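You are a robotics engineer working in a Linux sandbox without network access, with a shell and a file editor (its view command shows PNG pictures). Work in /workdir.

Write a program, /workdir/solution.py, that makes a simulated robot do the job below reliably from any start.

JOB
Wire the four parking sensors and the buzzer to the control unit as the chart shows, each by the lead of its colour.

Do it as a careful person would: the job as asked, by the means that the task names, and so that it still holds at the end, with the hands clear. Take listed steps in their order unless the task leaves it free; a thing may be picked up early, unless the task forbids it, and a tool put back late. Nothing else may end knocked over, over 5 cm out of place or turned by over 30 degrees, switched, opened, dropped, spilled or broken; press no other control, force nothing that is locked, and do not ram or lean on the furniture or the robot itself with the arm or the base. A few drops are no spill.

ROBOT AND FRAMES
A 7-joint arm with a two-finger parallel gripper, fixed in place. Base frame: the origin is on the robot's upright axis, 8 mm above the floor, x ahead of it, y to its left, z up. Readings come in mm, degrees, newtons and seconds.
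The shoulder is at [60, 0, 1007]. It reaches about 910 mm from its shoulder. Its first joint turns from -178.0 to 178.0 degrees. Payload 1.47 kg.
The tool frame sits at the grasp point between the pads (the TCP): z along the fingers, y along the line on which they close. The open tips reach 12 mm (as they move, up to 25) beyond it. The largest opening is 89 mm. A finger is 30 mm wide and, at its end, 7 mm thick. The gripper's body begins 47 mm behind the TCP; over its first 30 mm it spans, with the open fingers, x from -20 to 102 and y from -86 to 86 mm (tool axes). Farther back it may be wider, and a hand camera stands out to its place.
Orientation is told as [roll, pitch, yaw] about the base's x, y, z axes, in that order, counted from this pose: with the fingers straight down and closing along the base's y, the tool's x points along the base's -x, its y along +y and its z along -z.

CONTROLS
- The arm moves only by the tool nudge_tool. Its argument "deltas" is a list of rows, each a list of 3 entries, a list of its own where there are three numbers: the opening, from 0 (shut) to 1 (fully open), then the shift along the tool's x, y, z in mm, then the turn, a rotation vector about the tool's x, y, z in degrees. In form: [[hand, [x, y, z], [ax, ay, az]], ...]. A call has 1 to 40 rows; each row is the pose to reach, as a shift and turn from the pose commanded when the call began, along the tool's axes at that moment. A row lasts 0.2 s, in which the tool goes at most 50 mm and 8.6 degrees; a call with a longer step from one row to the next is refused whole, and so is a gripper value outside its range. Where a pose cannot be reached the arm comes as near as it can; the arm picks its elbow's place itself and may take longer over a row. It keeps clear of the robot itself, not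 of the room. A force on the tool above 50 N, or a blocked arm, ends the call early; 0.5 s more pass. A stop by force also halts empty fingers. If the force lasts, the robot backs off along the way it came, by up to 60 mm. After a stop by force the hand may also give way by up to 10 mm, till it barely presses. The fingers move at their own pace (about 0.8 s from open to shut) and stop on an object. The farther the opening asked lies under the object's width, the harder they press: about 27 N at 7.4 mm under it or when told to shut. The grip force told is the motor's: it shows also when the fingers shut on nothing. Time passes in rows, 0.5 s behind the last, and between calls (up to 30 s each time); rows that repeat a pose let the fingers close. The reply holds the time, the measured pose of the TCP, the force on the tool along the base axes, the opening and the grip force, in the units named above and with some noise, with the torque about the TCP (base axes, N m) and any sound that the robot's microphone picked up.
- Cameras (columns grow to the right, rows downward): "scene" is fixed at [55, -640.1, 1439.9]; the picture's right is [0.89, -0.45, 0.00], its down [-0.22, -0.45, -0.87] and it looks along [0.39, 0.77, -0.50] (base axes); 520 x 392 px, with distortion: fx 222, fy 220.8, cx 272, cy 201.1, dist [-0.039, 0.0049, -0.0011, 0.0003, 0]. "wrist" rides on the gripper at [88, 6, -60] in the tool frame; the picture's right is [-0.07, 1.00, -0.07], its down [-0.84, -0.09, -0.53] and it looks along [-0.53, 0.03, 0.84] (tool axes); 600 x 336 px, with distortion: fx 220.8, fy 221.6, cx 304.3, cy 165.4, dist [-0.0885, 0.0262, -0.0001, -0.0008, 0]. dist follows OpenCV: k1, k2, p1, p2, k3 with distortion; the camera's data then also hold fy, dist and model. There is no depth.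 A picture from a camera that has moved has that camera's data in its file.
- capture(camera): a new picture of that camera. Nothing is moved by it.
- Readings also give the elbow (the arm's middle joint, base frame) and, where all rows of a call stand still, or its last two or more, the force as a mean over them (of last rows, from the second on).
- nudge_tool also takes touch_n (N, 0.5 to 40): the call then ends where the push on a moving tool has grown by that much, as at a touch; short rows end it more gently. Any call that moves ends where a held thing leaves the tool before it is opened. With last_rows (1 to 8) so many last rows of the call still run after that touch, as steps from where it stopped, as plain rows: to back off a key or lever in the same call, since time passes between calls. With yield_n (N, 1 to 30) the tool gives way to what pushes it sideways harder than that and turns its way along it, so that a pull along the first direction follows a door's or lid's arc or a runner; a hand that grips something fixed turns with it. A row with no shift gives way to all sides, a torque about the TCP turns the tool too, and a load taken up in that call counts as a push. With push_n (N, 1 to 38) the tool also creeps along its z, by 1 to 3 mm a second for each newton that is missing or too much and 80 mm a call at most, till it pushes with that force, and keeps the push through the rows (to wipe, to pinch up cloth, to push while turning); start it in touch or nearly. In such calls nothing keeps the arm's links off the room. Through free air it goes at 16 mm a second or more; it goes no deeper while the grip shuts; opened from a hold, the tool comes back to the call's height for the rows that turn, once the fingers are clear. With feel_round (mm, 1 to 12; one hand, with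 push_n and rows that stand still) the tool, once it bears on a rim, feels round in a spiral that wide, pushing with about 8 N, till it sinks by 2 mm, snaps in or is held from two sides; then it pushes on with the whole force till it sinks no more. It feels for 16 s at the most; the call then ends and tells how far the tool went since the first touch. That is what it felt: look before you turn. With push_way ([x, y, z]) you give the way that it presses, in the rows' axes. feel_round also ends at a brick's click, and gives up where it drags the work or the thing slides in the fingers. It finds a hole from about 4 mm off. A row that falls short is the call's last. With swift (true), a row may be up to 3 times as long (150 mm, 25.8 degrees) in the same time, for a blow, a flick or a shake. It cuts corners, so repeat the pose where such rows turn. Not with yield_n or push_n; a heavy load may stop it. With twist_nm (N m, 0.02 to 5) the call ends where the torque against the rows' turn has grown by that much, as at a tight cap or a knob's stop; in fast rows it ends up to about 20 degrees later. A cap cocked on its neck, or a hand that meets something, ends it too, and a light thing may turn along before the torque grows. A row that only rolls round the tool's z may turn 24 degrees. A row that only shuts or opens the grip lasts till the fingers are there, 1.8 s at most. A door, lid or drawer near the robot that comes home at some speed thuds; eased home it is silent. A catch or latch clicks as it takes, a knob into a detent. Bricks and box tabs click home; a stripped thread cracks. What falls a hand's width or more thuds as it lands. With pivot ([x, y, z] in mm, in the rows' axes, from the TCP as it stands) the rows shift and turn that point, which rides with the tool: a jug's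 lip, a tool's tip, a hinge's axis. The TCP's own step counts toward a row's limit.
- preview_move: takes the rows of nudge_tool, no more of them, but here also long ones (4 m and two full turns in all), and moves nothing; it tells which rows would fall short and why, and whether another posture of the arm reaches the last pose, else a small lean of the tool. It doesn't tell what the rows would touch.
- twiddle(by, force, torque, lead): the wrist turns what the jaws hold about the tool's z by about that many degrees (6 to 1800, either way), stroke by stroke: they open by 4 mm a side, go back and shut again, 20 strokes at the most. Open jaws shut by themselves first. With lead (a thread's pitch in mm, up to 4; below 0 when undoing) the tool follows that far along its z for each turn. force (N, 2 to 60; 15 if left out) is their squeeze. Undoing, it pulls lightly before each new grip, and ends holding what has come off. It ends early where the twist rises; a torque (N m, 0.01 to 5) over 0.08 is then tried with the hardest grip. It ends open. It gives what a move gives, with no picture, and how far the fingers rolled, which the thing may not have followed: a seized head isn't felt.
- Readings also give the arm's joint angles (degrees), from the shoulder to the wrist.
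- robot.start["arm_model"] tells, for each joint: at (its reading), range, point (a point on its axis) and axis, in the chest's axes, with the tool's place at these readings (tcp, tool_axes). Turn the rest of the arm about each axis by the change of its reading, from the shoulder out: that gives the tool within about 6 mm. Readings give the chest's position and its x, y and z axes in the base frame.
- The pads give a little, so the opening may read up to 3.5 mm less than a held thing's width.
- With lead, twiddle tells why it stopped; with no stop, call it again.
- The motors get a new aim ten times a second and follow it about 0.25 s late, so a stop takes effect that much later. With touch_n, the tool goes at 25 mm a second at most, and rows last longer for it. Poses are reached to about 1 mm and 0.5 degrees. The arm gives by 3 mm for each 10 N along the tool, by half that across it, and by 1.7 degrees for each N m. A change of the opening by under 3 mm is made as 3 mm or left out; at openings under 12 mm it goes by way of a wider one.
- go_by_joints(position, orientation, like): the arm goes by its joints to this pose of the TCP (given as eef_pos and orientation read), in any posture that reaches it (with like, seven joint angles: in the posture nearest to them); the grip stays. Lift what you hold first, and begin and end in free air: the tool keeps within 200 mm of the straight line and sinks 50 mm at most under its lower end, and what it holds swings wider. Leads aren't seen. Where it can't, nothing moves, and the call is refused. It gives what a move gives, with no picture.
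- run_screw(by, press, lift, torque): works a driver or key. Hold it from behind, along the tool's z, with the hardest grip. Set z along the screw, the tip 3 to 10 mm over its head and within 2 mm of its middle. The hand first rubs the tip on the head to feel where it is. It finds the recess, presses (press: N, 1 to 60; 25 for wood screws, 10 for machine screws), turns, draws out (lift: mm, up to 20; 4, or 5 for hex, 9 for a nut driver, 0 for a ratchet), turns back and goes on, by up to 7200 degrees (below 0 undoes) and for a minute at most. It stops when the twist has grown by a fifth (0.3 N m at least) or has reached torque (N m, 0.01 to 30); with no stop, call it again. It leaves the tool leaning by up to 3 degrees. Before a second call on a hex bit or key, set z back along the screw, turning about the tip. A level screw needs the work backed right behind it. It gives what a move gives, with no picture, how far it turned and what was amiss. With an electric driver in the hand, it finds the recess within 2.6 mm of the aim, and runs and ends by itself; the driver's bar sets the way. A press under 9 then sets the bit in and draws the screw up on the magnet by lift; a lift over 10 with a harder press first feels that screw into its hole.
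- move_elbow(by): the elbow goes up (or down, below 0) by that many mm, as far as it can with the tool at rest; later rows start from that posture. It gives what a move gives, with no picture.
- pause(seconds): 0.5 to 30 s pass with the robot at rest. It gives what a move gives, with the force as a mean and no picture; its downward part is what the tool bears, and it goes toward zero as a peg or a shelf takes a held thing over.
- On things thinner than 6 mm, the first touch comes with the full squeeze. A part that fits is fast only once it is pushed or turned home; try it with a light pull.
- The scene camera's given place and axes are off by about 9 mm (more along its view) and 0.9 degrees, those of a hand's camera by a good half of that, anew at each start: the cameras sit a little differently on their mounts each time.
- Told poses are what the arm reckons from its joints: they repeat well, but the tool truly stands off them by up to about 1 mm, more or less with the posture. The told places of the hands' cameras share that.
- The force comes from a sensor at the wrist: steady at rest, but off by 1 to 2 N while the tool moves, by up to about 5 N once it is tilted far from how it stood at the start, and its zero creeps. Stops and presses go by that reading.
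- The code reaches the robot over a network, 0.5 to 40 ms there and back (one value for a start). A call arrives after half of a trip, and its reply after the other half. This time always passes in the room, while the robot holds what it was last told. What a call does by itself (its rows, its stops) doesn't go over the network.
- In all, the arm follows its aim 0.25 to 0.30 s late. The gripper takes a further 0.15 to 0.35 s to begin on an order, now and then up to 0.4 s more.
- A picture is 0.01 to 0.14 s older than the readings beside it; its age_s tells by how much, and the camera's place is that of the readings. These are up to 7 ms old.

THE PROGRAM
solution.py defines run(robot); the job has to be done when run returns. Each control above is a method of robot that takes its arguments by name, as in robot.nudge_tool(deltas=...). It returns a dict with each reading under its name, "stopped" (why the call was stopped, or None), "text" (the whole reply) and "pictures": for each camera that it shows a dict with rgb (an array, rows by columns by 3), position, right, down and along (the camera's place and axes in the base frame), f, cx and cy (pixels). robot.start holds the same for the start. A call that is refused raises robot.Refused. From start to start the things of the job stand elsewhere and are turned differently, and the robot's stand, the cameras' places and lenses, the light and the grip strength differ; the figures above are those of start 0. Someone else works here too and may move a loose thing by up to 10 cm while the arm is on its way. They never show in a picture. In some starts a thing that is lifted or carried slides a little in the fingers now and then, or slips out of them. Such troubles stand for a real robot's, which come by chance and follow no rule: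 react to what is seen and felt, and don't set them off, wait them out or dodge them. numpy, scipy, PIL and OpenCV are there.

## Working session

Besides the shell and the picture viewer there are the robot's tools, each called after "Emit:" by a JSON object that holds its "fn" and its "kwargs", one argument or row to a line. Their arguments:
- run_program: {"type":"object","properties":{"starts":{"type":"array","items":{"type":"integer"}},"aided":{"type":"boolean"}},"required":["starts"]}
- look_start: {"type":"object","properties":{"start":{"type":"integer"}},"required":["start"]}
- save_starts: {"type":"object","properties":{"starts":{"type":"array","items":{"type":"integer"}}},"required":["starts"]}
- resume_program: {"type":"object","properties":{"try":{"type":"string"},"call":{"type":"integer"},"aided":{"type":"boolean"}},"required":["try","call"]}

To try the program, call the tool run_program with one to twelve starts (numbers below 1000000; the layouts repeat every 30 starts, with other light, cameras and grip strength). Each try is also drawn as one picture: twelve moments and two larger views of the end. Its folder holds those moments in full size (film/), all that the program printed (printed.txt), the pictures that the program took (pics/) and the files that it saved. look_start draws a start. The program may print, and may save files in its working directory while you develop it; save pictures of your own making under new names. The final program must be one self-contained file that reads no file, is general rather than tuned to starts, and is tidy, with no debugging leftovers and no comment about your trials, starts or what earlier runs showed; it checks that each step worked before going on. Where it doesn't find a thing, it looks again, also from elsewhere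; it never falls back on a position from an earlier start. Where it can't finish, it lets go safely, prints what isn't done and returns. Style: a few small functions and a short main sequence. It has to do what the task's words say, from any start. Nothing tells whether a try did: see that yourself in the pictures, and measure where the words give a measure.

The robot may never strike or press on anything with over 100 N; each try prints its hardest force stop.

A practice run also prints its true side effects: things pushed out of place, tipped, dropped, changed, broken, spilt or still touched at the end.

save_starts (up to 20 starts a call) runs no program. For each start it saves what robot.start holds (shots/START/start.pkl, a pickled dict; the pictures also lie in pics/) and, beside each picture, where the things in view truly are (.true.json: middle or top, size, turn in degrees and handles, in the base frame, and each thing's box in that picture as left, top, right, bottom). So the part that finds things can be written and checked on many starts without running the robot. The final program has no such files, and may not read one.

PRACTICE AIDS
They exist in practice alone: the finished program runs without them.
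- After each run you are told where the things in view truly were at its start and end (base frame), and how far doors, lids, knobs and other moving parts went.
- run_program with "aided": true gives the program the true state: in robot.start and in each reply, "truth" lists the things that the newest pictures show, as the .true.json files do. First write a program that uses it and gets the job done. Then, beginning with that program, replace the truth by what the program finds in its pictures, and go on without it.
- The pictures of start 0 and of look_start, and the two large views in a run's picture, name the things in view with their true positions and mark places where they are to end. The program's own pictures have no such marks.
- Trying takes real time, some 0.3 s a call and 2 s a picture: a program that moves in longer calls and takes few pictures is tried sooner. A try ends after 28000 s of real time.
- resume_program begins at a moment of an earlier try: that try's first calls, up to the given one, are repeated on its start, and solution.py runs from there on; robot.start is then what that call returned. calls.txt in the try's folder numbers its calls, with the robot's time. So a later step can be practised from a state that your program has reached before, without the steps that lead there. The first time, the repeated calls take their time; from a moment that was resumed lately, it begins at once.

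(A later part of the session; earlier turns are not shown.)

Emit:
{"fn": "run_program", "kwargs": {
  "starts": [0],
  "aided": true
}}

```text
start 0: the program ran to its end; ended at 27 s after 28 calls; force stops 0; side effects: none; picture: runs/003_start0/film.png
truly, at the start (base frame, mm): red lead middle [485.0, 432.0, 734.0]; red plug middle [530.0, 276.0, 739.0], turned 125.0 degrees; red plug middle [566.0, 298.0, 739.0], turned 156.0 degrees; yellow lead middle [606.0, 330.0, 734.0]; yellow plug middle [540.0, 181.0, 739.0], turned 67.0 degrees; green lead middle [584.0, -155.0, 734.0]; green plug middle [547.0, 18.0, 739.0], turned -90.0 degrees; green plug middle [595.0, -31.0, 739.0], turned -135.0 degrees; blue lead middle [465.0, -96.0, 734.0]; blue plug middle [435.0, 34.0, 739.0], turned -39.0 degrees; blue plug middle [479.0, 76.0, 739.0], turned -60.0 degrees; white lead middle [533.0, 273.0, 737.0]; white plug middle [427.0, 160.0, 739.0], turned -149.0 degrees; white plug middle [458.0, 132.0, 739.0], turned 52.0 degrees
truly, at the end (base frame, mm): red lead middle [485.0, 432.0, 734.0]; red plug middle [530.0, 276.0, 739.0], turned 125.0 degrees; red plug middle [566.0, 298.0, 739.0], turned 156.0 degrees; yellow lead middle [606.0, 330.0, 734.0]; yellow plug middle [540.0, 181.0, 739.0], turned 67.0 degrees; yellow plug middle [582.0, 182.0, 739.0], turned 131.0 degrees; green lead middle [584.0, -155.0, 734.0]; green plug middle [547.0, 18.0, 739.0], turned -90.0 degrees; green plug middle [595.0, -31.0, 739.0], turned -135.0 degrees; blue lead middle [465.0, -96.0, 734.0]; blue plug middle [479.0, 76.0, 739.0], turned -60.0 degrees; white lead middle [533.0, 273.0, 737.0]; white plug middle [427.0, 160.0, 739.0], turned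 -149.0 degrees; white plug middle [458.0, 132.0, 739.0], turned 52.0 degrees
ners': [[459.0, 549.0, 734.0], [429.0, 539.0, 734.0], [519.0, 295.0, 739.0], [555.0, 316.0, 739.0]], 'top_z': 739.0}, {'name': 'yellow lead', 'centre': [606.0, 330.0, 734.0], 'corners': [[635.0, 449.0, 734.0], [539.0, 202.0, 739.0], [581.0, 204.0, 739.0], [663.0, 435.0, 734.0]], 'top_z': 739.0}, {'name': 'green lead', 'centre': [584.0, -155.0, 734.0], 'corners': [[606.0, -49.0, 739.0], [554.0, -2.0, 739.0], [542.0, -269.0, 734.0], [577.0, -265.0, 734.0]], 'top_z': 739.0}, {'name': 'green plug', 'centre': [547.0, 18.0, 739.0], 'size': [15.0, 15.0, 46.0], 'yaw': -90.0, 'tilt': 90, 'foot_top_z': [732.0, 747.0]}, {'name': 'green plug', 'centre': [595.0, -31.0, 739.0], 'size': [15.0, 15.0, 46.0], 'yaw': -135.0, 'tilt': 90, 'foot_top_z': [732.0, 747.0]}, {'name': 'blue lead', 'centre': [465.0, -96.0, 734.0], 'corners': [[473.0, 55.0, 739.0], [428.0, 14.0, 739.0], [487.0, -208.0, 734.0], [522.0, -205.0, 734.0]], 'top_z': 739.0}, {'name': 'white lead', 'centre': [533.0, 273.0, 737.0], 'corners': [[574.0, 380.0, 738.0], [441.0, 176.0, 739.0], [472.0, 148.0, 739.0], [615.0, 352.0, 737.0]], 'top_z': 740.0}]
 7.0 [561.1, 129.6, 879.6] [-0.1, -19.9, 0.0] F [0.4, 0.1, 0.1] T [-0.02, 0.06, -0.01] open 88.9 0.1 [31.0, 5.8, -15.7, 133.0, -10.0, 22.6, -155.7] None
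 8.0 [600.5, 130.8, 830.0] [-0.1, -19.9, 0.0] F [-0.2, 0.8, 0.0] T [-0.1, -0.05, -0.04] open 88.9 0.0 [27.2, 18.3, -13.0, 126.3, -4.6, 16.7, -160.2] None
 10.2 [600.9, -28.3, 830.0] [-0.2, -20.0, 0.1] F [0.0, 0.4, -0.1] T [-0.05, -0.01, -0.01] open 88.9 0.1 [-21.4, 16.3, 17.2, 130.0, -12.1, 14.7, -174.4] None
 11.5 [600.5, -149.2, 829.2] [-0.3, -20.0, 0.1] F [0.0, 0.4, 0.1] T [-0.06, 0.0, -0.03] open 88.9 0.2 [-60.5, 26.0, 43.1, 123.8, -30.0, 20.0, -176.5] None
 15.4 [601.2, 399.0, 830.5] [-0.1, -19.9, 0.1] F [0.0, 0.4, 0.1] T [-0.05, 0.01, -0.02] open 88.9 0.1 [10.5, 45.3, 38.2, 88.5, -54.0, 48.7, -108.7] None
 17.8 [547.2, 18.4, 830.4] [0.2, 0.1, 0.4] F [-0.4, 0.8, 0.5] T [-0.09, -0.04, -0.01] open 88.9 0.0 [-49.4, 23.9, 53.9, 122.0, -26.5, 46.6, -159.4] None
 20.6 [547.6, 18.5, 805.0] [0.1, -0.1, 45.1] F [-0.1, 0.5, 0.0] T [-0.08, -0.01, 0.0] open 88.9 0.0 [-67.7, 88.1, 95.5, 117.3, -85.6, 93.9, -175.3] None
 25.8 [564.8, 162.3, 805.1] [0.0, -0.1, -135.0] F [0.2, 0.4, 0.0] T [-0.06, 0.02, 0.01] open 88.9 0.0 [-45.6, 81.3, 90.7, 107.5, -81.4, 88.2, 16.9] None
 27.1 [565.3, 161.6, 925.4] [-0.1, -0.1, -135.0] F [0.1, 0.3, -0.2] T [-0.06, 0.01, 0.0] open 0.0 13.7 [-44.2, 73.9, 102.0, 101.0, -71.6, 98.3, 14.8] None
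```

```bash
cd /workdir; ls runs runs/003_start0 runs/003_start0/*/; cut -c1-600 runs/003_start0/printed.txt | head -60; cat runs/003_start0/calls.txt | cut -c1-200
```

```text
runs:
003_start0

runs/003_start0:
calls.txt
film
film.png
pics
printed.txt
snap_001_wrist.pkl
snap_002_wrist.pkl
snap_003_wrist.pkl
snap_004_scene.pkl
snap_005_wrist.pkl
snap_006_scene.pkl
snap_007_wrist.pkl
snap_008_wrist.pkl
snap_009_scene.pkl
snap_010_wrist.pkl
snap_011_wrist.pkl
snap_012_wrist.pkl
snap_013_scene.pkl
snap_014_wrist.pkl
snap_015_scene.pkl
snap_016_wrist.pkl
snap_017_scene.pkl
solution.py

runs/003_start0/film/:
00_0s.png
01_6s.png
02_7s.png
03_8s.png
04_11s.png
05_18s.png
06_18s.png
07_21s.png
08_26s.png
09_26s.png
10_27s.png
11_27s.png

runs/003_start0/pics/:
000_scene.json
000_scene.png
000_wrist.json
000_wrist.png
002_wrist.json
002_wrist.png
005_wrist.json
005_wrist.png
007_wrist.json
007_wrist.png
008_scene.json
008_scene.png
010_wrist.json
010_wrist.png
011_scene.json
011_scene.png
013_wrist.json
013_wrist.png
015_wrist.json
015_wrist.png
016_scene.json
016_scene.png
018_wrist.json
018_wrist.png
021_wrist.json
021_wrist.png
023_wrist.json
023_wrist.png
024_scene.json
024_scene.png
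027_wrist.json
027_wrist.png
028_scene.json
028_scene.png
030_wrist.json
030_wrist.png
031_scene.json
031_scene.png
['Refused', 'start']
 3.0 [429.5, 131.0, 1030.0] [0.2, 0.0, 0.0] F [-0.3, 0.3, 0.1] T [-0.04, -0.04, 0.0] open 88.9 0.0 [45.7, -18.4, -22.9, 123.6, -7.2, 73.4, -154.1] None
clock: 3.0
eef_pos: [429.5, 131.0, 1030.0]
orientation: [0.2, 0.0, 0.0]
wrist_force: [-0.3, 0.3, 0.1]
torque: [-0.04, -0.04, 0.0]
opening: 88.9
gripper_force: 0.0
joint angles: [45.7, -18.4, -22.9, 123.6, -7.2, 73.4, -154.1]
elbow: [42.0, -47.1, 1300.0]
joints allow a turn about the tool's z of: [340.0, -20.0]
chest position: [-0.1, -0.0, 1006.8]
chest axes: [[1.0, 0.0, 0.0], [0.0, 1.0, 0.0], [0.0, 0.0, 1.0]]
dict_keys(['stopped', 'text', 'clock', 'eef_pos', 'orientation', 'wrist_force', 'torque', 'opening', 'gripper_force', 'joint angles', 'elbow', "joints allow a turn about the tool's z of", 'chest position', 'chest axes', 'truth', 'pictures']) dict_keys([])
taken
dict_keys(['stopped', 'text', 'taken', 'truth', 'pictures'])
[{'name': 'red lead', 'centre': [485.0, 432.0, 734.0], 'corners': [[459.0, 549.0, 734.0], [429.0, 539.0, 734.0], [519.0, 295.0, 739.0], [555.0, 316.0, 739.0]], 'top_z': 739.0}, {'name': 'red plug', 'centre': [530.0, 276.0, 739.0], 'size': [15.0, 15.0, 46.0], 'yaw': 125.0, 'tilt': 90, 'foot_top_z': [732.0, 747.0]}, {'name': 'red plug', 'centre': [566.0, 298.0, 739.0], 'size': [15.0, 15.0, 46.0], 'yaw': 156.0, 'tilt': 90, 'foot_top_z': [732.0, 747.0]}, {'name': 'yellow lead', 'centre': [606.0, 330.0, 734.0], 'corners': [[635.0, 449.0, 734.0], [539.0, 202.0, 739.0], [581.0, 204.0, 739.0], [663.0,
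 5.7 [520.6, 130.3, 1000.0] [-0.1, -49.9, 0.1] F [-0.1, 0.6, 0.1] T [-0.05, -0.01, -0.07] open 88.9 0.0 [16.3, -19.3, -4.1, 147.1, -75.5, 10.7, -97.8] None
[{'name': 'red lead', 'centre': [485.0, 432.0, 734.0], 'corners': [[459.0, 549.0, 734.0], [429.0, 539.0, 734.0], [519.0, 295.0, 739.0], [555.0, 316.0, 739.0]], 'top_z': 739.0}, {'name': 'yellow lead', 'centre': [606.0, 330.0, 734.0], 'corners': [[635.0, 449.0, 734.0], [539.0, 202.0, 739.0], [581.0, 204.0, 739.0], [663.0, 435.0, 734.0]], 'top_z': 739.0}, {'name': 'green lead', 'centre': [584.0, -155.0, 734.0], 'corners': [[606.0, -49.0, 739.0], [554.0, -2.0, 739.0], [542.0, -269.0, 734.0], [577.0, -265.0, 734.0]], 'top_z': 739.0}, {'name': 'green plug', 'centre': [547.0, 18.0, 739.0], 'size': [
 7.0 [561.1, 129.6, 879.6] [-0.1, -19.9, 0.0] F [0.4, 0.1, 0.1] T [-0.02, 0.06, -0.01] open 88.9 0.1 [31.0, 5.8, -15.7, 133.0, -10.0, 22.6, -155.7] None
 8.0 [600.5, 130.8, 830.0] [-0.1, -19.9, 0.0] F [-0.2, 0.8, 0.0] T [-0.1, -0.05, -0.04] open 88.9 0.0 [27.2, 18.3, -13.0, 126.3, -4.6, 16.7, -160.2] None
 10.2 [600.9, -28.3, 830.0] [-0.2, -20.0, 0.1] F [0.0, 0.4, -0.1] T [-0.05, -0.01, -0.01] open 88.9 0.1 [-21.4, 16.3, 17.2, 130.0, -12.1, 14.7, -174.4] None
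 11.5 [600.5, -149.2, 829.2] [-0.3, -20.0, 0.1] F [0.0, 0.4, 0.1] T [-0.06, 0.0, -0.03] open 88.9 0.2 [-60.5, 26.0, 43.1, 123.8, -30.0, 20.0, -176.5] None
 15.4 [601.2, 399.0, 830.5] [-0.1, -19.9, 0.1] F [0.0, 0.4, 0.1] T [-0.05, 0.01, -0.02] open 88.9 0.1 [10.5, 45.3, 38.2, 88.5, -54.0, 48.7, -108.7] None
 17.8 [547.2, 18.4, 830.4] [0.2, 0.1, 0.4] F [-0.4, 0.8, 0.5] T [-0.09, -0.04, -0.01] open 88.9 0.0 [-49.4, 23.9, 53.9, 122.0, -26.5, 46.6, -159.4] None
 20.6 [547.6, 18.5, 805.0] [0.1, -0.1, 45.1] F [-0.1, 0.5, 0.0] T [-0.08, -0.01, 0.0] open 88.9 0.0 [-67.7, 88.1, 95.5, 117.3, -85.6, 93.9, -175.3] None
 25.8 [564.8, 162.3, 805.1] [0.0, -0.1, -135.0] F [0.2, 0.4, 0.0] T [-0.06, 0.02, 0.01] open 88.9 0.0 [-45.6, 81.3, 90.7, 107.5, -81.4, 88.2, 16.9] None
 27.1 [565.3, 161.6, 925.4] [-0.1, -0.1, -135.0] F [0.1, 0.3, -0.2] T [-0.06, 0.01, 0.0] open 0.0 13.7 [-44.2, 73.9, 102.0, 101.0, -71.6, 98.3, 14.8] None
1 3.0 s nudge_tool
2 3.0 s capture
3 5.7 s nudge_tool
4 5.7 s capture
5 7.0 s nudge_tool
6 7.0 s capture
7 7.1 s capture
8 8.0 s nudge_tool
9 8.0 s capture
10 8.0 s capture
11 10.2 s nudge_tool
12 10.2 s capture
13 11.5 s nudge_tool
14 11.5 s capture
15 11.5 s capture
16 15.4 s nudge_tool
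17 15.4 s capture
18 17.8 s nudge_tool
19 17.8 s capture
20 20.6 s nudge_tool
21 20.6 s capture
22 20.6 s capture
23 25.8 s nudge_tool
24 25.8 s capture
25 25.8 s capture
26 27.1 s nudge_tool
27 27.1 s capture
28 27.1 s capture
```

View /workdir/runs/003_start0/film.png

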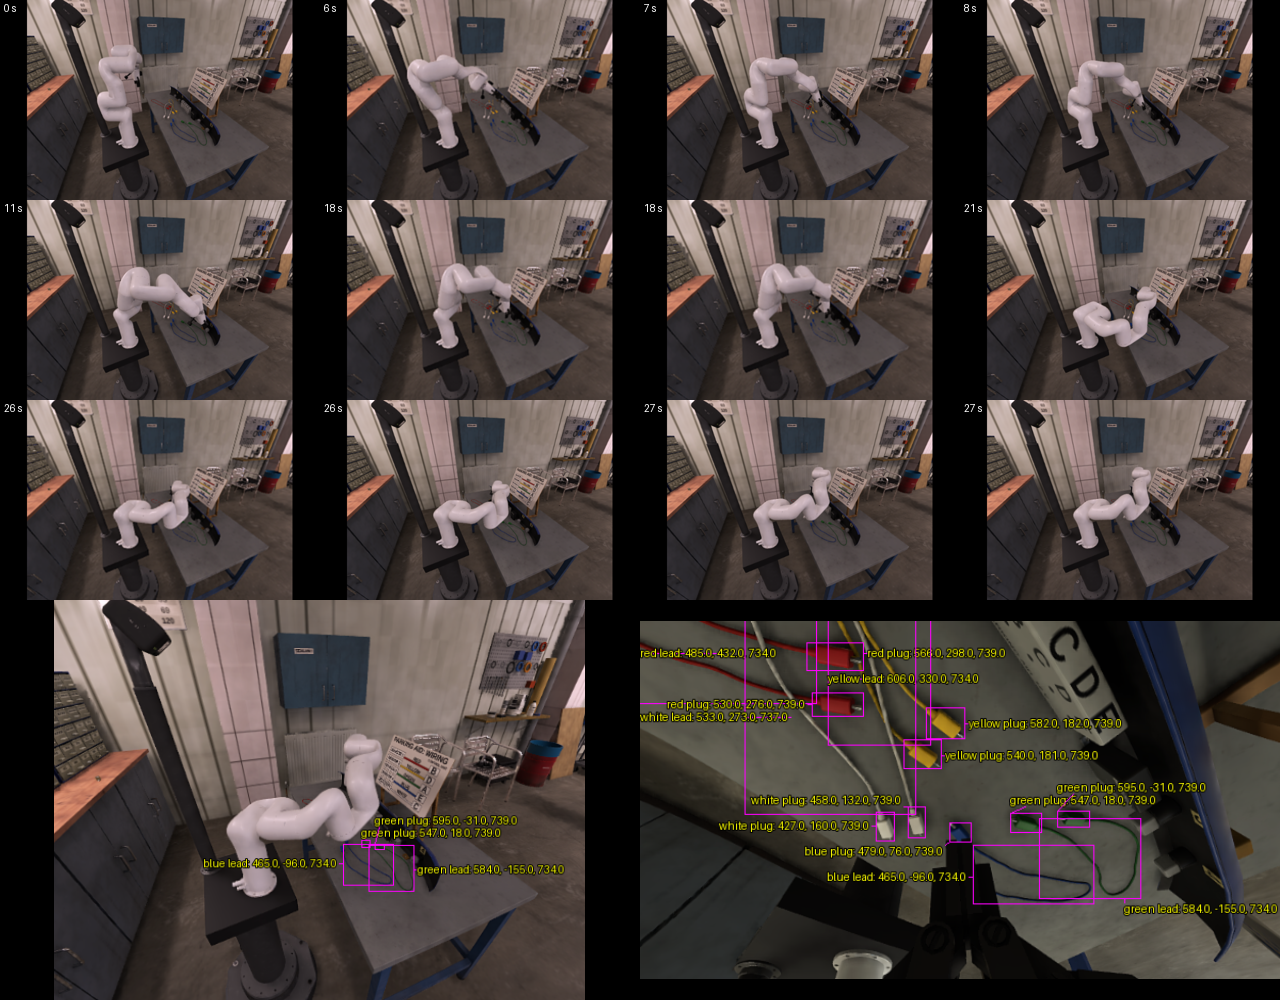

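```bash
cd /workdir; cat > dev/mont.py <<'EOF'
import sys, cv2, numpy as np
# usage: mont.py out cols scale files...
out, cols, sc = sys.argv[1], int(sys.argv[2]), float(sys.argv[3])
ims = []
for f in sys.argv[4:]:
    a = cv2.imread(f)
    a = cv2.resize(a, None, fx=sc, fy=sc, interpolation=cv2.INTER_CUBIC if sc > 1 else cv2.INTER_AREA)
    a = (255 * (a / 255.0) ** 0.75).astype(np.uint8)
    cv2.putText(a, f.split('/')[-1][:-4], (4, 14), 0, 0.5, (0, 255, 255), 1)
    ims.append(a)
h = max(i.shape[0] for i in ims); w = max(i.shape[1] for i in ims)
ims = [cv2.copyMakeBorder(i, 0, h - i.shape[0], 0, w - i.shape[1], 0) for i in ims]
while len(ims) % cols: ims.append(np.zeros_like(ims[0]))
cv2.imwrite(out, np.vstack([np.hstack(ims[i:i + cols]) for i in range(0, len(ims), cols)]))
EOF
P=runs/003_start0/pics; python3 dev/mont.py v/a.png 2 1.6 $P/002_wrist.png $P/005_wrist.png $P/007_wrist.png $P/010_wrist.png;  python3 dev/mont.py v/b.png 2 1.6 $P/013_wrist.png $P/015_wrist.png $P/018_wrist.png $P/021_wrist.png
```

```text
(no output)
```

View /workdir/v/a.png

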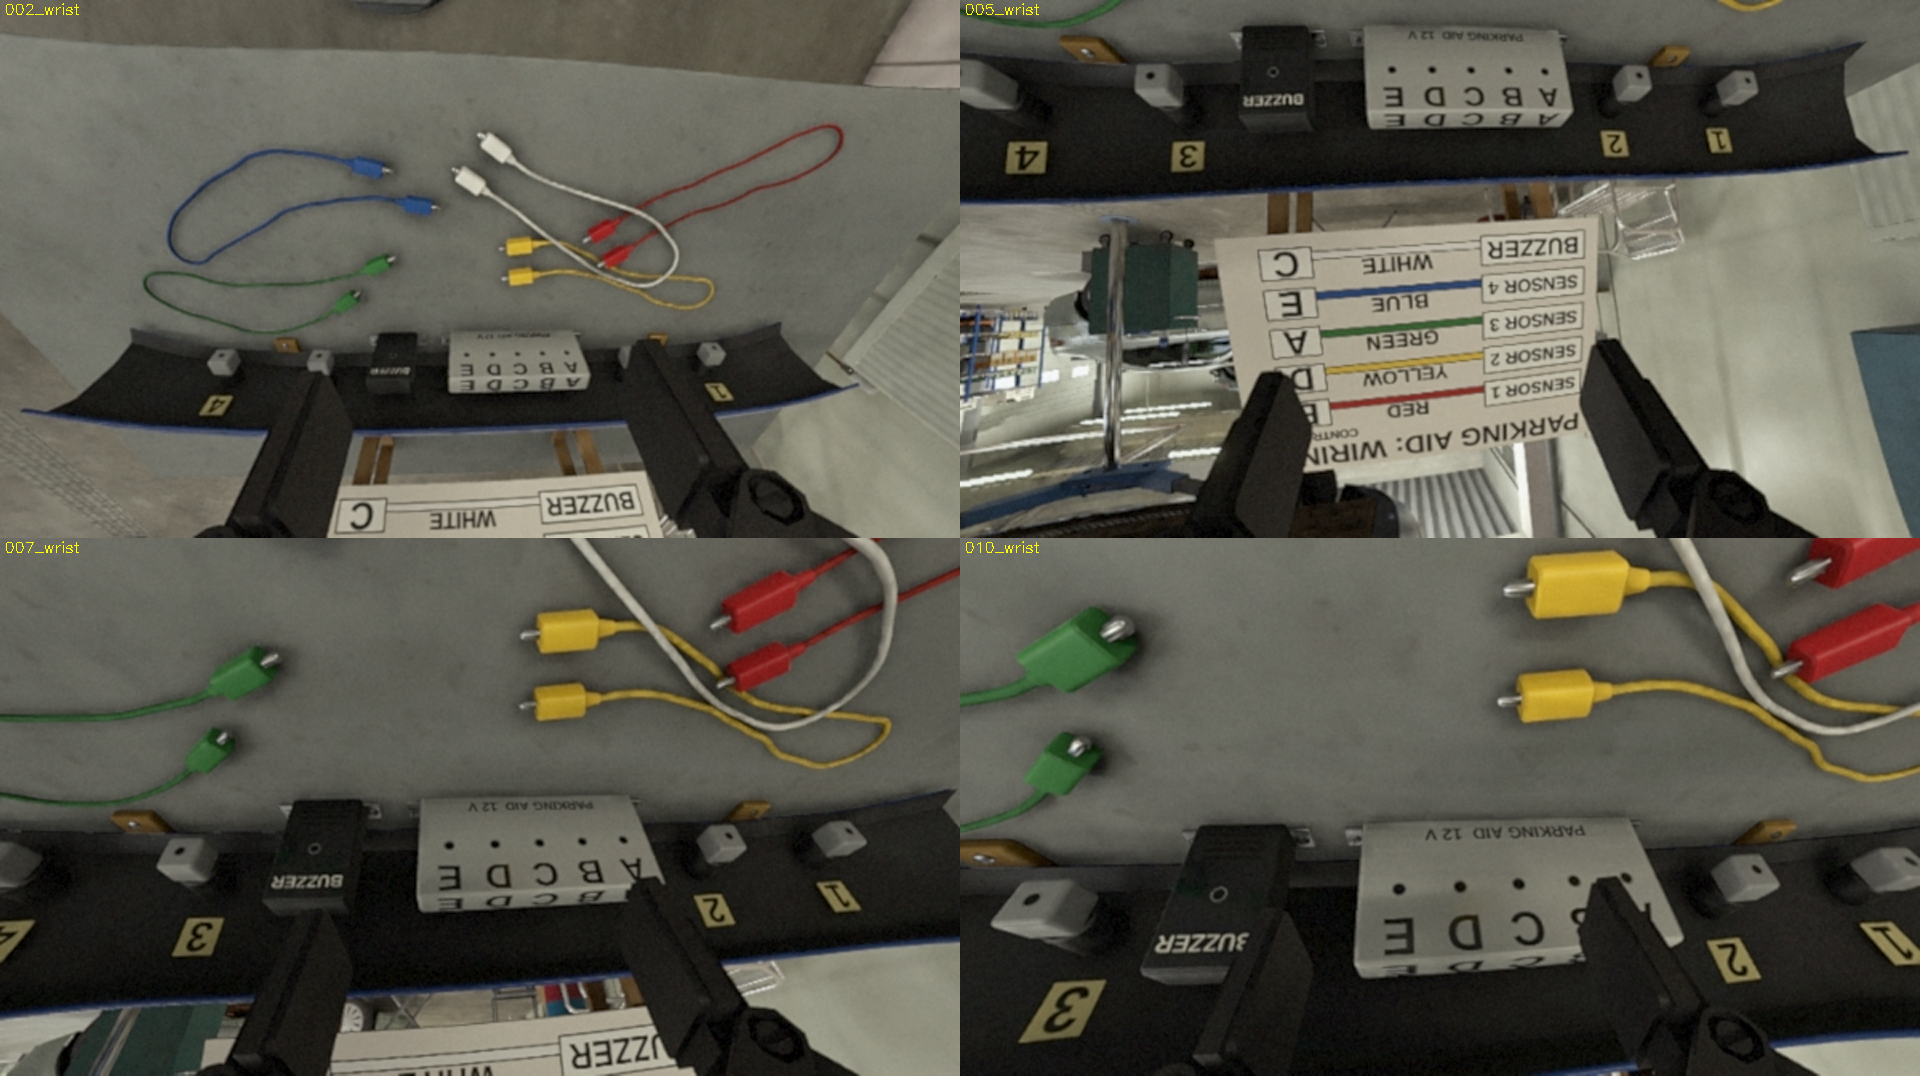

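View /workdir/v/b.png

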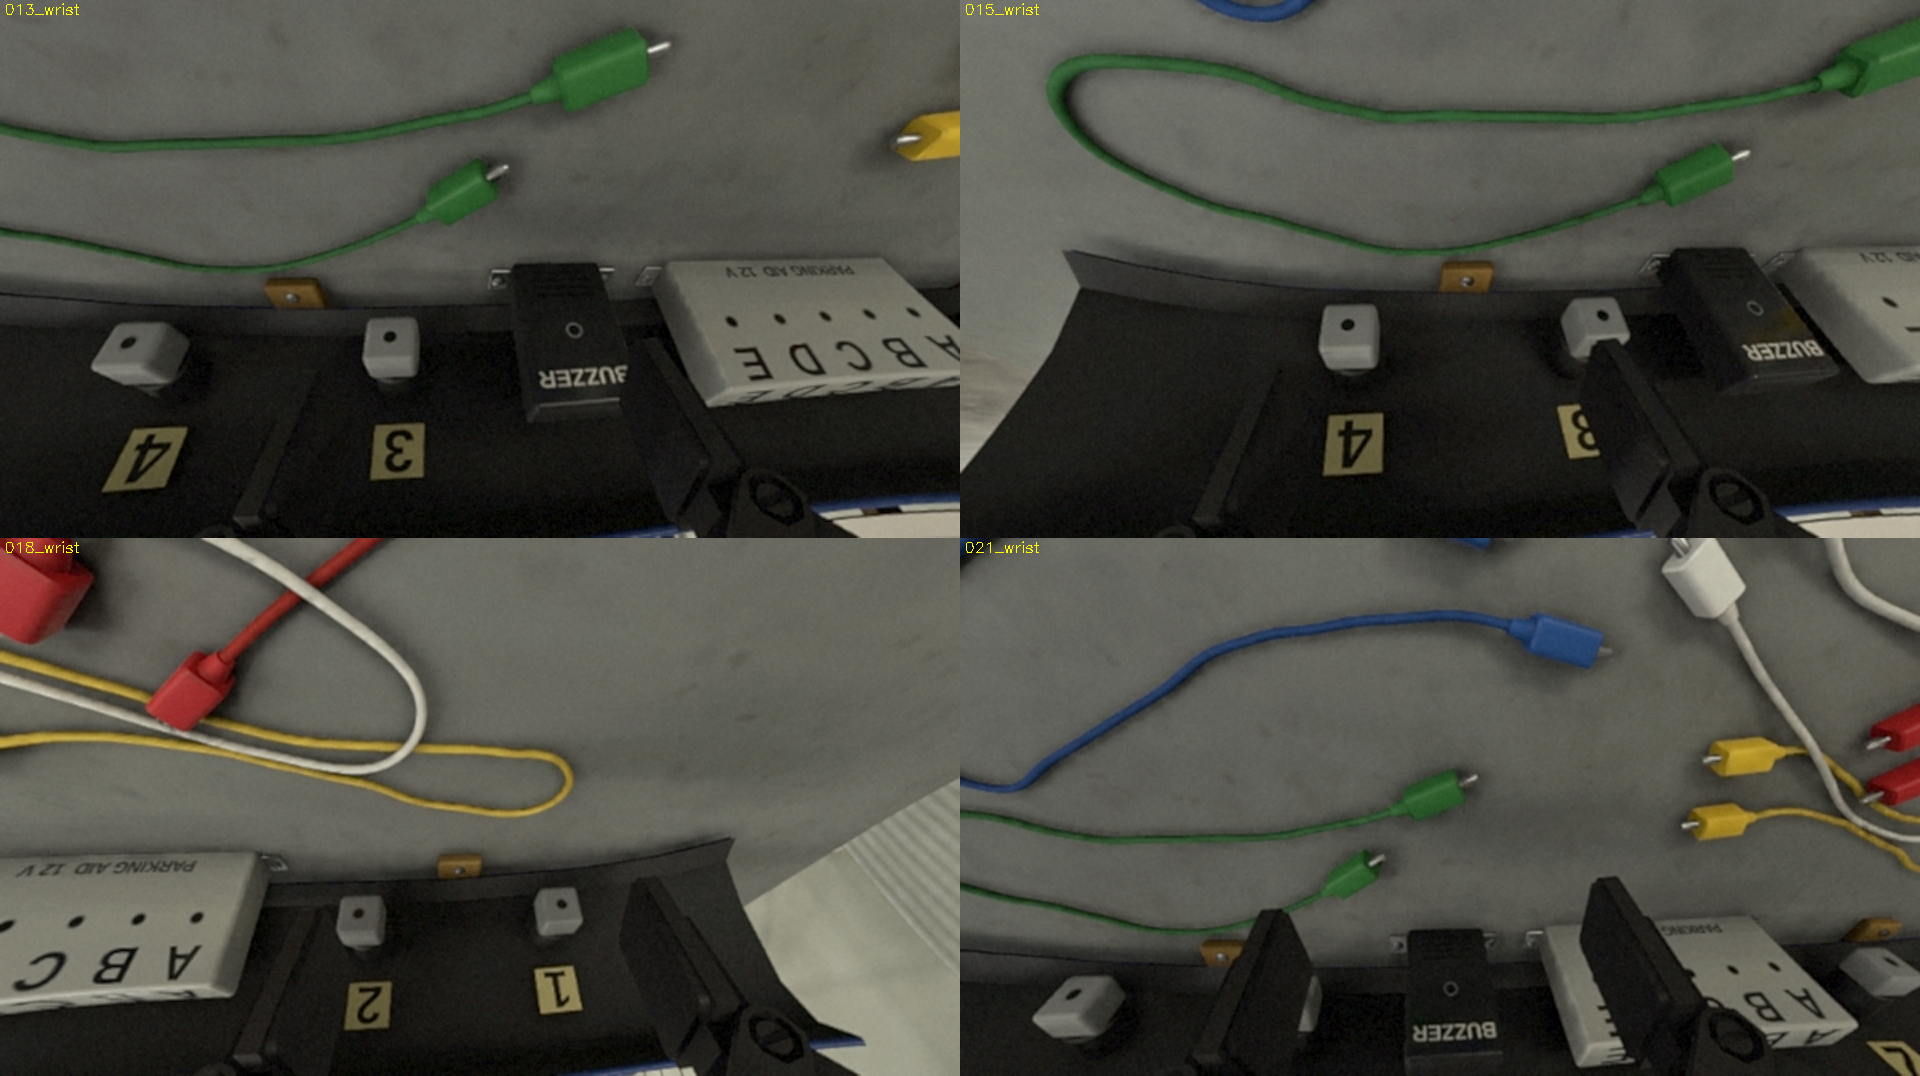

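```bash
cd /workdir; cat > dev/cam.py <<'EOF'
import numpy as np, cv2, json, pickle
class Cam:
    def __init__(s, d):
        s.rgb = d.get('rgb'); s.p = np.array(d['position'], float)
        s.R = np.array([d['right'], d['down'], d['along']], float)
        s.K = np.array([[d['f'], 0, d['cx']], [0, d.get('fy', d['f']), d['cy']], [0, 0, 1]]); s.D = np.array(d.get('dist', [0]*5), float)
    def ray(s, uv):
        uv = np.array(uv, float).reshape(-1, 1, 2)
        n = cv2.undistortPointsIter(uv, s.K, s.D, None, None, (3, 50, 1e-9)).reshape(-1, 2)
        d = np.c_[n, np.ones(len(n))] @ s.R
        return d / np.linalg.norm(d, axis=1, keepdims=True)
    def proj(s, P):
        q = (np.array(P, float).reshape(-1, 3) - s.p) @ s.R.T
        return cv2.projectPoints(q, np.zeros(3), np.zeros(3), s.K, s.D)[0].reshape(-1, 2)
def load(path):
    d = json.load(open(path + '.json')); d['rgb'] = cv2.imread(path + '.png')[..., ::-1].copy(); return Cam(d)
def tri(obs):
    A = np.zeros((3, 3)); b = np.zeros(3)
    for c, uv in obs:
        d = c.ray(uv)[0]; M = np.eye(3) - np.outer(d, d); A += M; b += M @ c.p
    P = np.linalg.solve(A, b)
    return P.round(1), [np.linalg.norm(c.proj(P)[0] - uv).round(1) for c, uv in obs]
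EOF
cat > dev/t1.py <<'EOF'
from cam import *
P='/workdir/runs/003_start0/pics/'
C={k:load(P+f'{k:03d}_wrist') for k in (2,5,7,10,13,15,18,21)}
off={2:(0,0),5:(960,0),7:(0,538),10:(960,538),13:(0,0),15:(960,0),18:(0,538),21:(960,538)}
def T(name,*o):
    print(name,*tri([(C[k],(np.array([x,y])-off[k]+.5)/1.6-.5) for k,x,y in o]))
T('E',(2,467,354),(5,1392,69),(7,449,845),(10,1399,889),(13,732,321))
T('C',(2,517,354),(5,1471,70),(7,539,843),(10,1518,884),(13,825,316),(18,76,921))
T('A',(2,567,353),(5,1544,72),(7,623,840),(10,1626,877),(13,913,313),(18,197,917),(21,1775,966))
T('buz',(2,393,355),(5,1273,71),(7,314,848),(10,1218,894),(13,574,330),(15,1754,308),(21,1451,988))
T('s3',(5,1150,75),(7,179,851),(10,1031,899),(13,389,337),(15,1603,315))
T('s4',(13,128,342),(15,1347,324),(21,1074,994),(2,217,357))
T('s2',(5,1637,76),(7,727,836),(10,1758,870),(18,358,913))
T('s1',(5,1747,80),(7,849,831),(18,562,904))
T('cu corner bottomE',(2,449,332),(5,1364,27),(7,420,798),(10,1364,821),(13,668,262))
T('cu corner topE',(2,449,378),(5,1368,113),(7,419,894),(10,1357,962),(13,731,391))
T('lab3',(5,1188,156),(7,198,937),(10,1060,1011),(13,398,451))
T('lab4',(2,215,405),(5,1026,157),(13,146,458),(15,1354,444))
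T('lab1',(5,1719,140),(7,838,896),(10,1893,942),(18,558,990))
T('tipL',(2,859,384),(5,1908,153),(18,864,1043))
T('chartC',(2,361,515),(5,1286,264))
T('green pin',(2,395,259),(7,276,657),(13,669,45),(21,1476,778))
# blue edge
for k,x,y in ((2,517,427),(5,1471,186),(7,520,975)):
    uv=(np.array([x,y])-off[k]+.5)/1.6-.5; d=C[k].ray(uv)[0]
    print(k,[(C[k].p+d*(X-C[k].p[0])/d[0]).round() for X in (680,700,720,740)])
EOF
cd dev; python3 t1.py
```

```text
E [665.9 112.7 778. ] [np.float64(0.4), np.float64(1.0), np.float64(0.8), np.float64(0.9), np.float64(1.3)]
C [673.9 175.8 778.1] [np.float64(0.5), np.float64(1.2), np.float64(0.5), np.float64(0.8), np.float64(1.3), np.float64(2.6)]
A [681.6 239.7 778.7] [np.float64(0.6), np.float64(0.6), np.float64(0.6), np.float64(0.8), np.float64(1.7), np.float64(2.6), np.float64(0.9)]
buz [655.9  22.1 777.8] [np.float64(0.4), np.float64(1.4), np.float64(1.3), np.float64(1.6), np.float64(1.2), np.float64(2.4), np.float64(0.7)]
s3 [644.9 -67.1 777.4] [np.float64(1.4), np.float64(0.9), np.float64(1.4), np.float64(1.5), np.float64(2.4)]
s4 [ 632.3 -187.6  777.9] [np.float64(2.0), np.float64(1.7), np.float64(1.4), np.float64(1.7)]
s2 [692.4 329.6 778.7] [np.float64(0.3), np.float64(1.0), np.float64(1.7), np.float64(2.0)]
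s1 [706.6 450.7 778.9] [np.float64(0.7), np.float64(0.9), np.float64(1.1)]
cu corner bottomE [664.9  91.8 735.4] [np.float64(0.7), np.float64(1.6), np.float64(1.0), np.float64(1.8), np.float64(1.2)]
cu corner topE [664.9  92.3 813.8] [np.float64(0.4), np.float64(0.9), np.float64(1.6), np.float64(1.4), np.float64(2.3)]
lab3 [692.3 -71.5 818.7] [np.float64(1.7), np.float64(0.4), np.float64(2.2), np.float64(1.7)]
lab4 [ 672.4 -190.6  817.9] [np.float64(0.3), np.float64(1.9), np.float64(1.3), np.float64(2.1)]
lab1 [749.3 445.5 819.8] [np.float64(1.1), np.float64(0.7), np.float64(0.6), np.float64(0.6)]
tipL [701.3 581.7 867.8] [np.float64(0.8), np.float64(1.3), np.float64(0.8)]
chartC [784.  -25.5 903.5] [np.float64(0.2), np.float64(0.3)]
green pin [540.4  44.  741.5] [np.float64(0.8), np.float64(1.5), np.float64(0.1), np.float64(0.6)]
2 [array([680., 162., 876.]), array([700., 163., 863.]), array([720., 165., 851.]), array([740., 166., 838.])]
5 [array([680., 167., 875.]), array([700., 169., 868.]), array([720., 172., 861.]), array([740., 174., 853.])]
7 [array([680., 150., 863.]), array([700., 151., 859.]), array([720., 152., 855.]), array([740., 154., 851.])]
```

```bash
cd /workdir; python3 -c "
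import cv2,numpy as np
ims=[]
for s,(x,y) in ((12,(400,110)),(9,(300,100)),(6,(220,50)),(8,(260,0)),(11,(310,0)),(4,(230,50)),(2,(130,20)),(3,(10,30))):
    a=cv2.imread(f'shots/{s}/pics/000_scene.png')[y:y+130,x:x+120]
    a=cv2.resize(a,None,fx=4,fy=4,interpolation=cv2.INTER_CUBIC); a=(255*(a/255.)**.6).astype(np.uint8)
    ims.append(a)
cv2.imwrite('v/a.png',np.vstack([np.hstack(ims[:4]),np.hstack(ims[4:])]))
"
```

```text
(no output)
```

View /workdir/v/a.png

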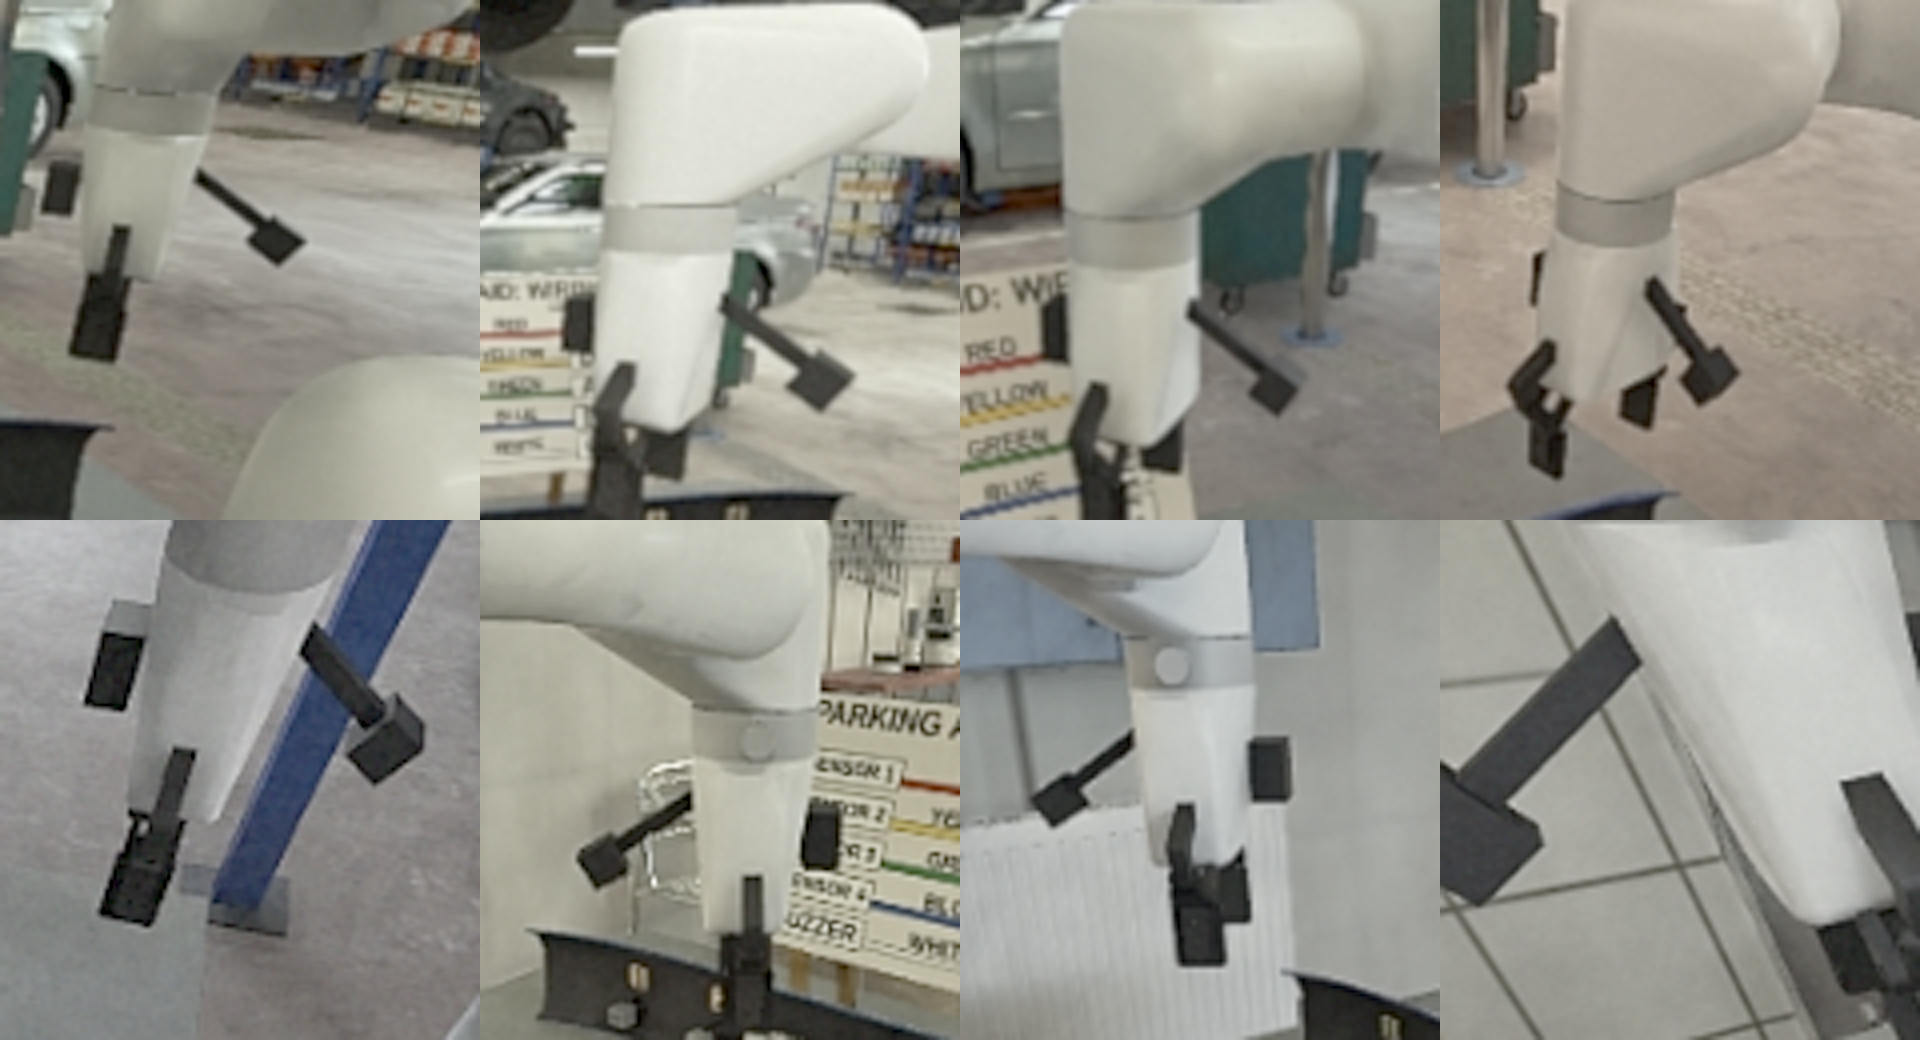

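```bash
cd /workdir; cat > dev/t2.py <<'EOF'
from cam import *
ims=[]
for s in range(30):
    d=pickle.load(open(f'/workdir/shots/{s}/start.pkl','rb'))
    th=json.load(open(f'/workdir/shots/{s}/pics/000_scene.true.json'))['things']+json.load(open(f'/workdir/shots/{s}/pics/000_wrist.true.json'))['things']
    z=min(t['foot_top_z'][0] for t in th if 'foot_top_z' in t)
    c=Cam(d['pictures']['scene'])
    X,Y=np.meshgrid(np.arange(950,250,-4.),np.arange(750,-750,-4.),indexing='ij')
    P=np.stack([X,Y,np.full_like(X,z+5)],-1)
    uv=c.proj(P).reshape(X.shape+(2,)).astype(np.float32)
    im=cv2.remap(c.rgb,uv[...,0],uv[...,1],cv2.INTER_LINEAR)[...,::-1].copy()
    im=(255*(im/255.)**.7).astype(np.uint8)
    for x in (400,600,800): cv2.line(im,(0,(950-x)//4),(8,(950-x)//4),(255,255,0))
    for x in (400,600,800):
        for y in (-400,0,400): cv2.circle(im,((750-y)//4,(950-x)//4),1,(255,255,0))
    cv2.putText(im,f'{s} z{z:.0f}',(4,14),0,.5,(0,255,255),1)
    ims.append(im)
cv2.imwrite('/workdir/v/a.png',np.vstack([np.hstack(ims[i:i+5]) for i in range(0,30,5)]))
EOF
cd dev; python3 t2.py
```

```text
(no output)
```

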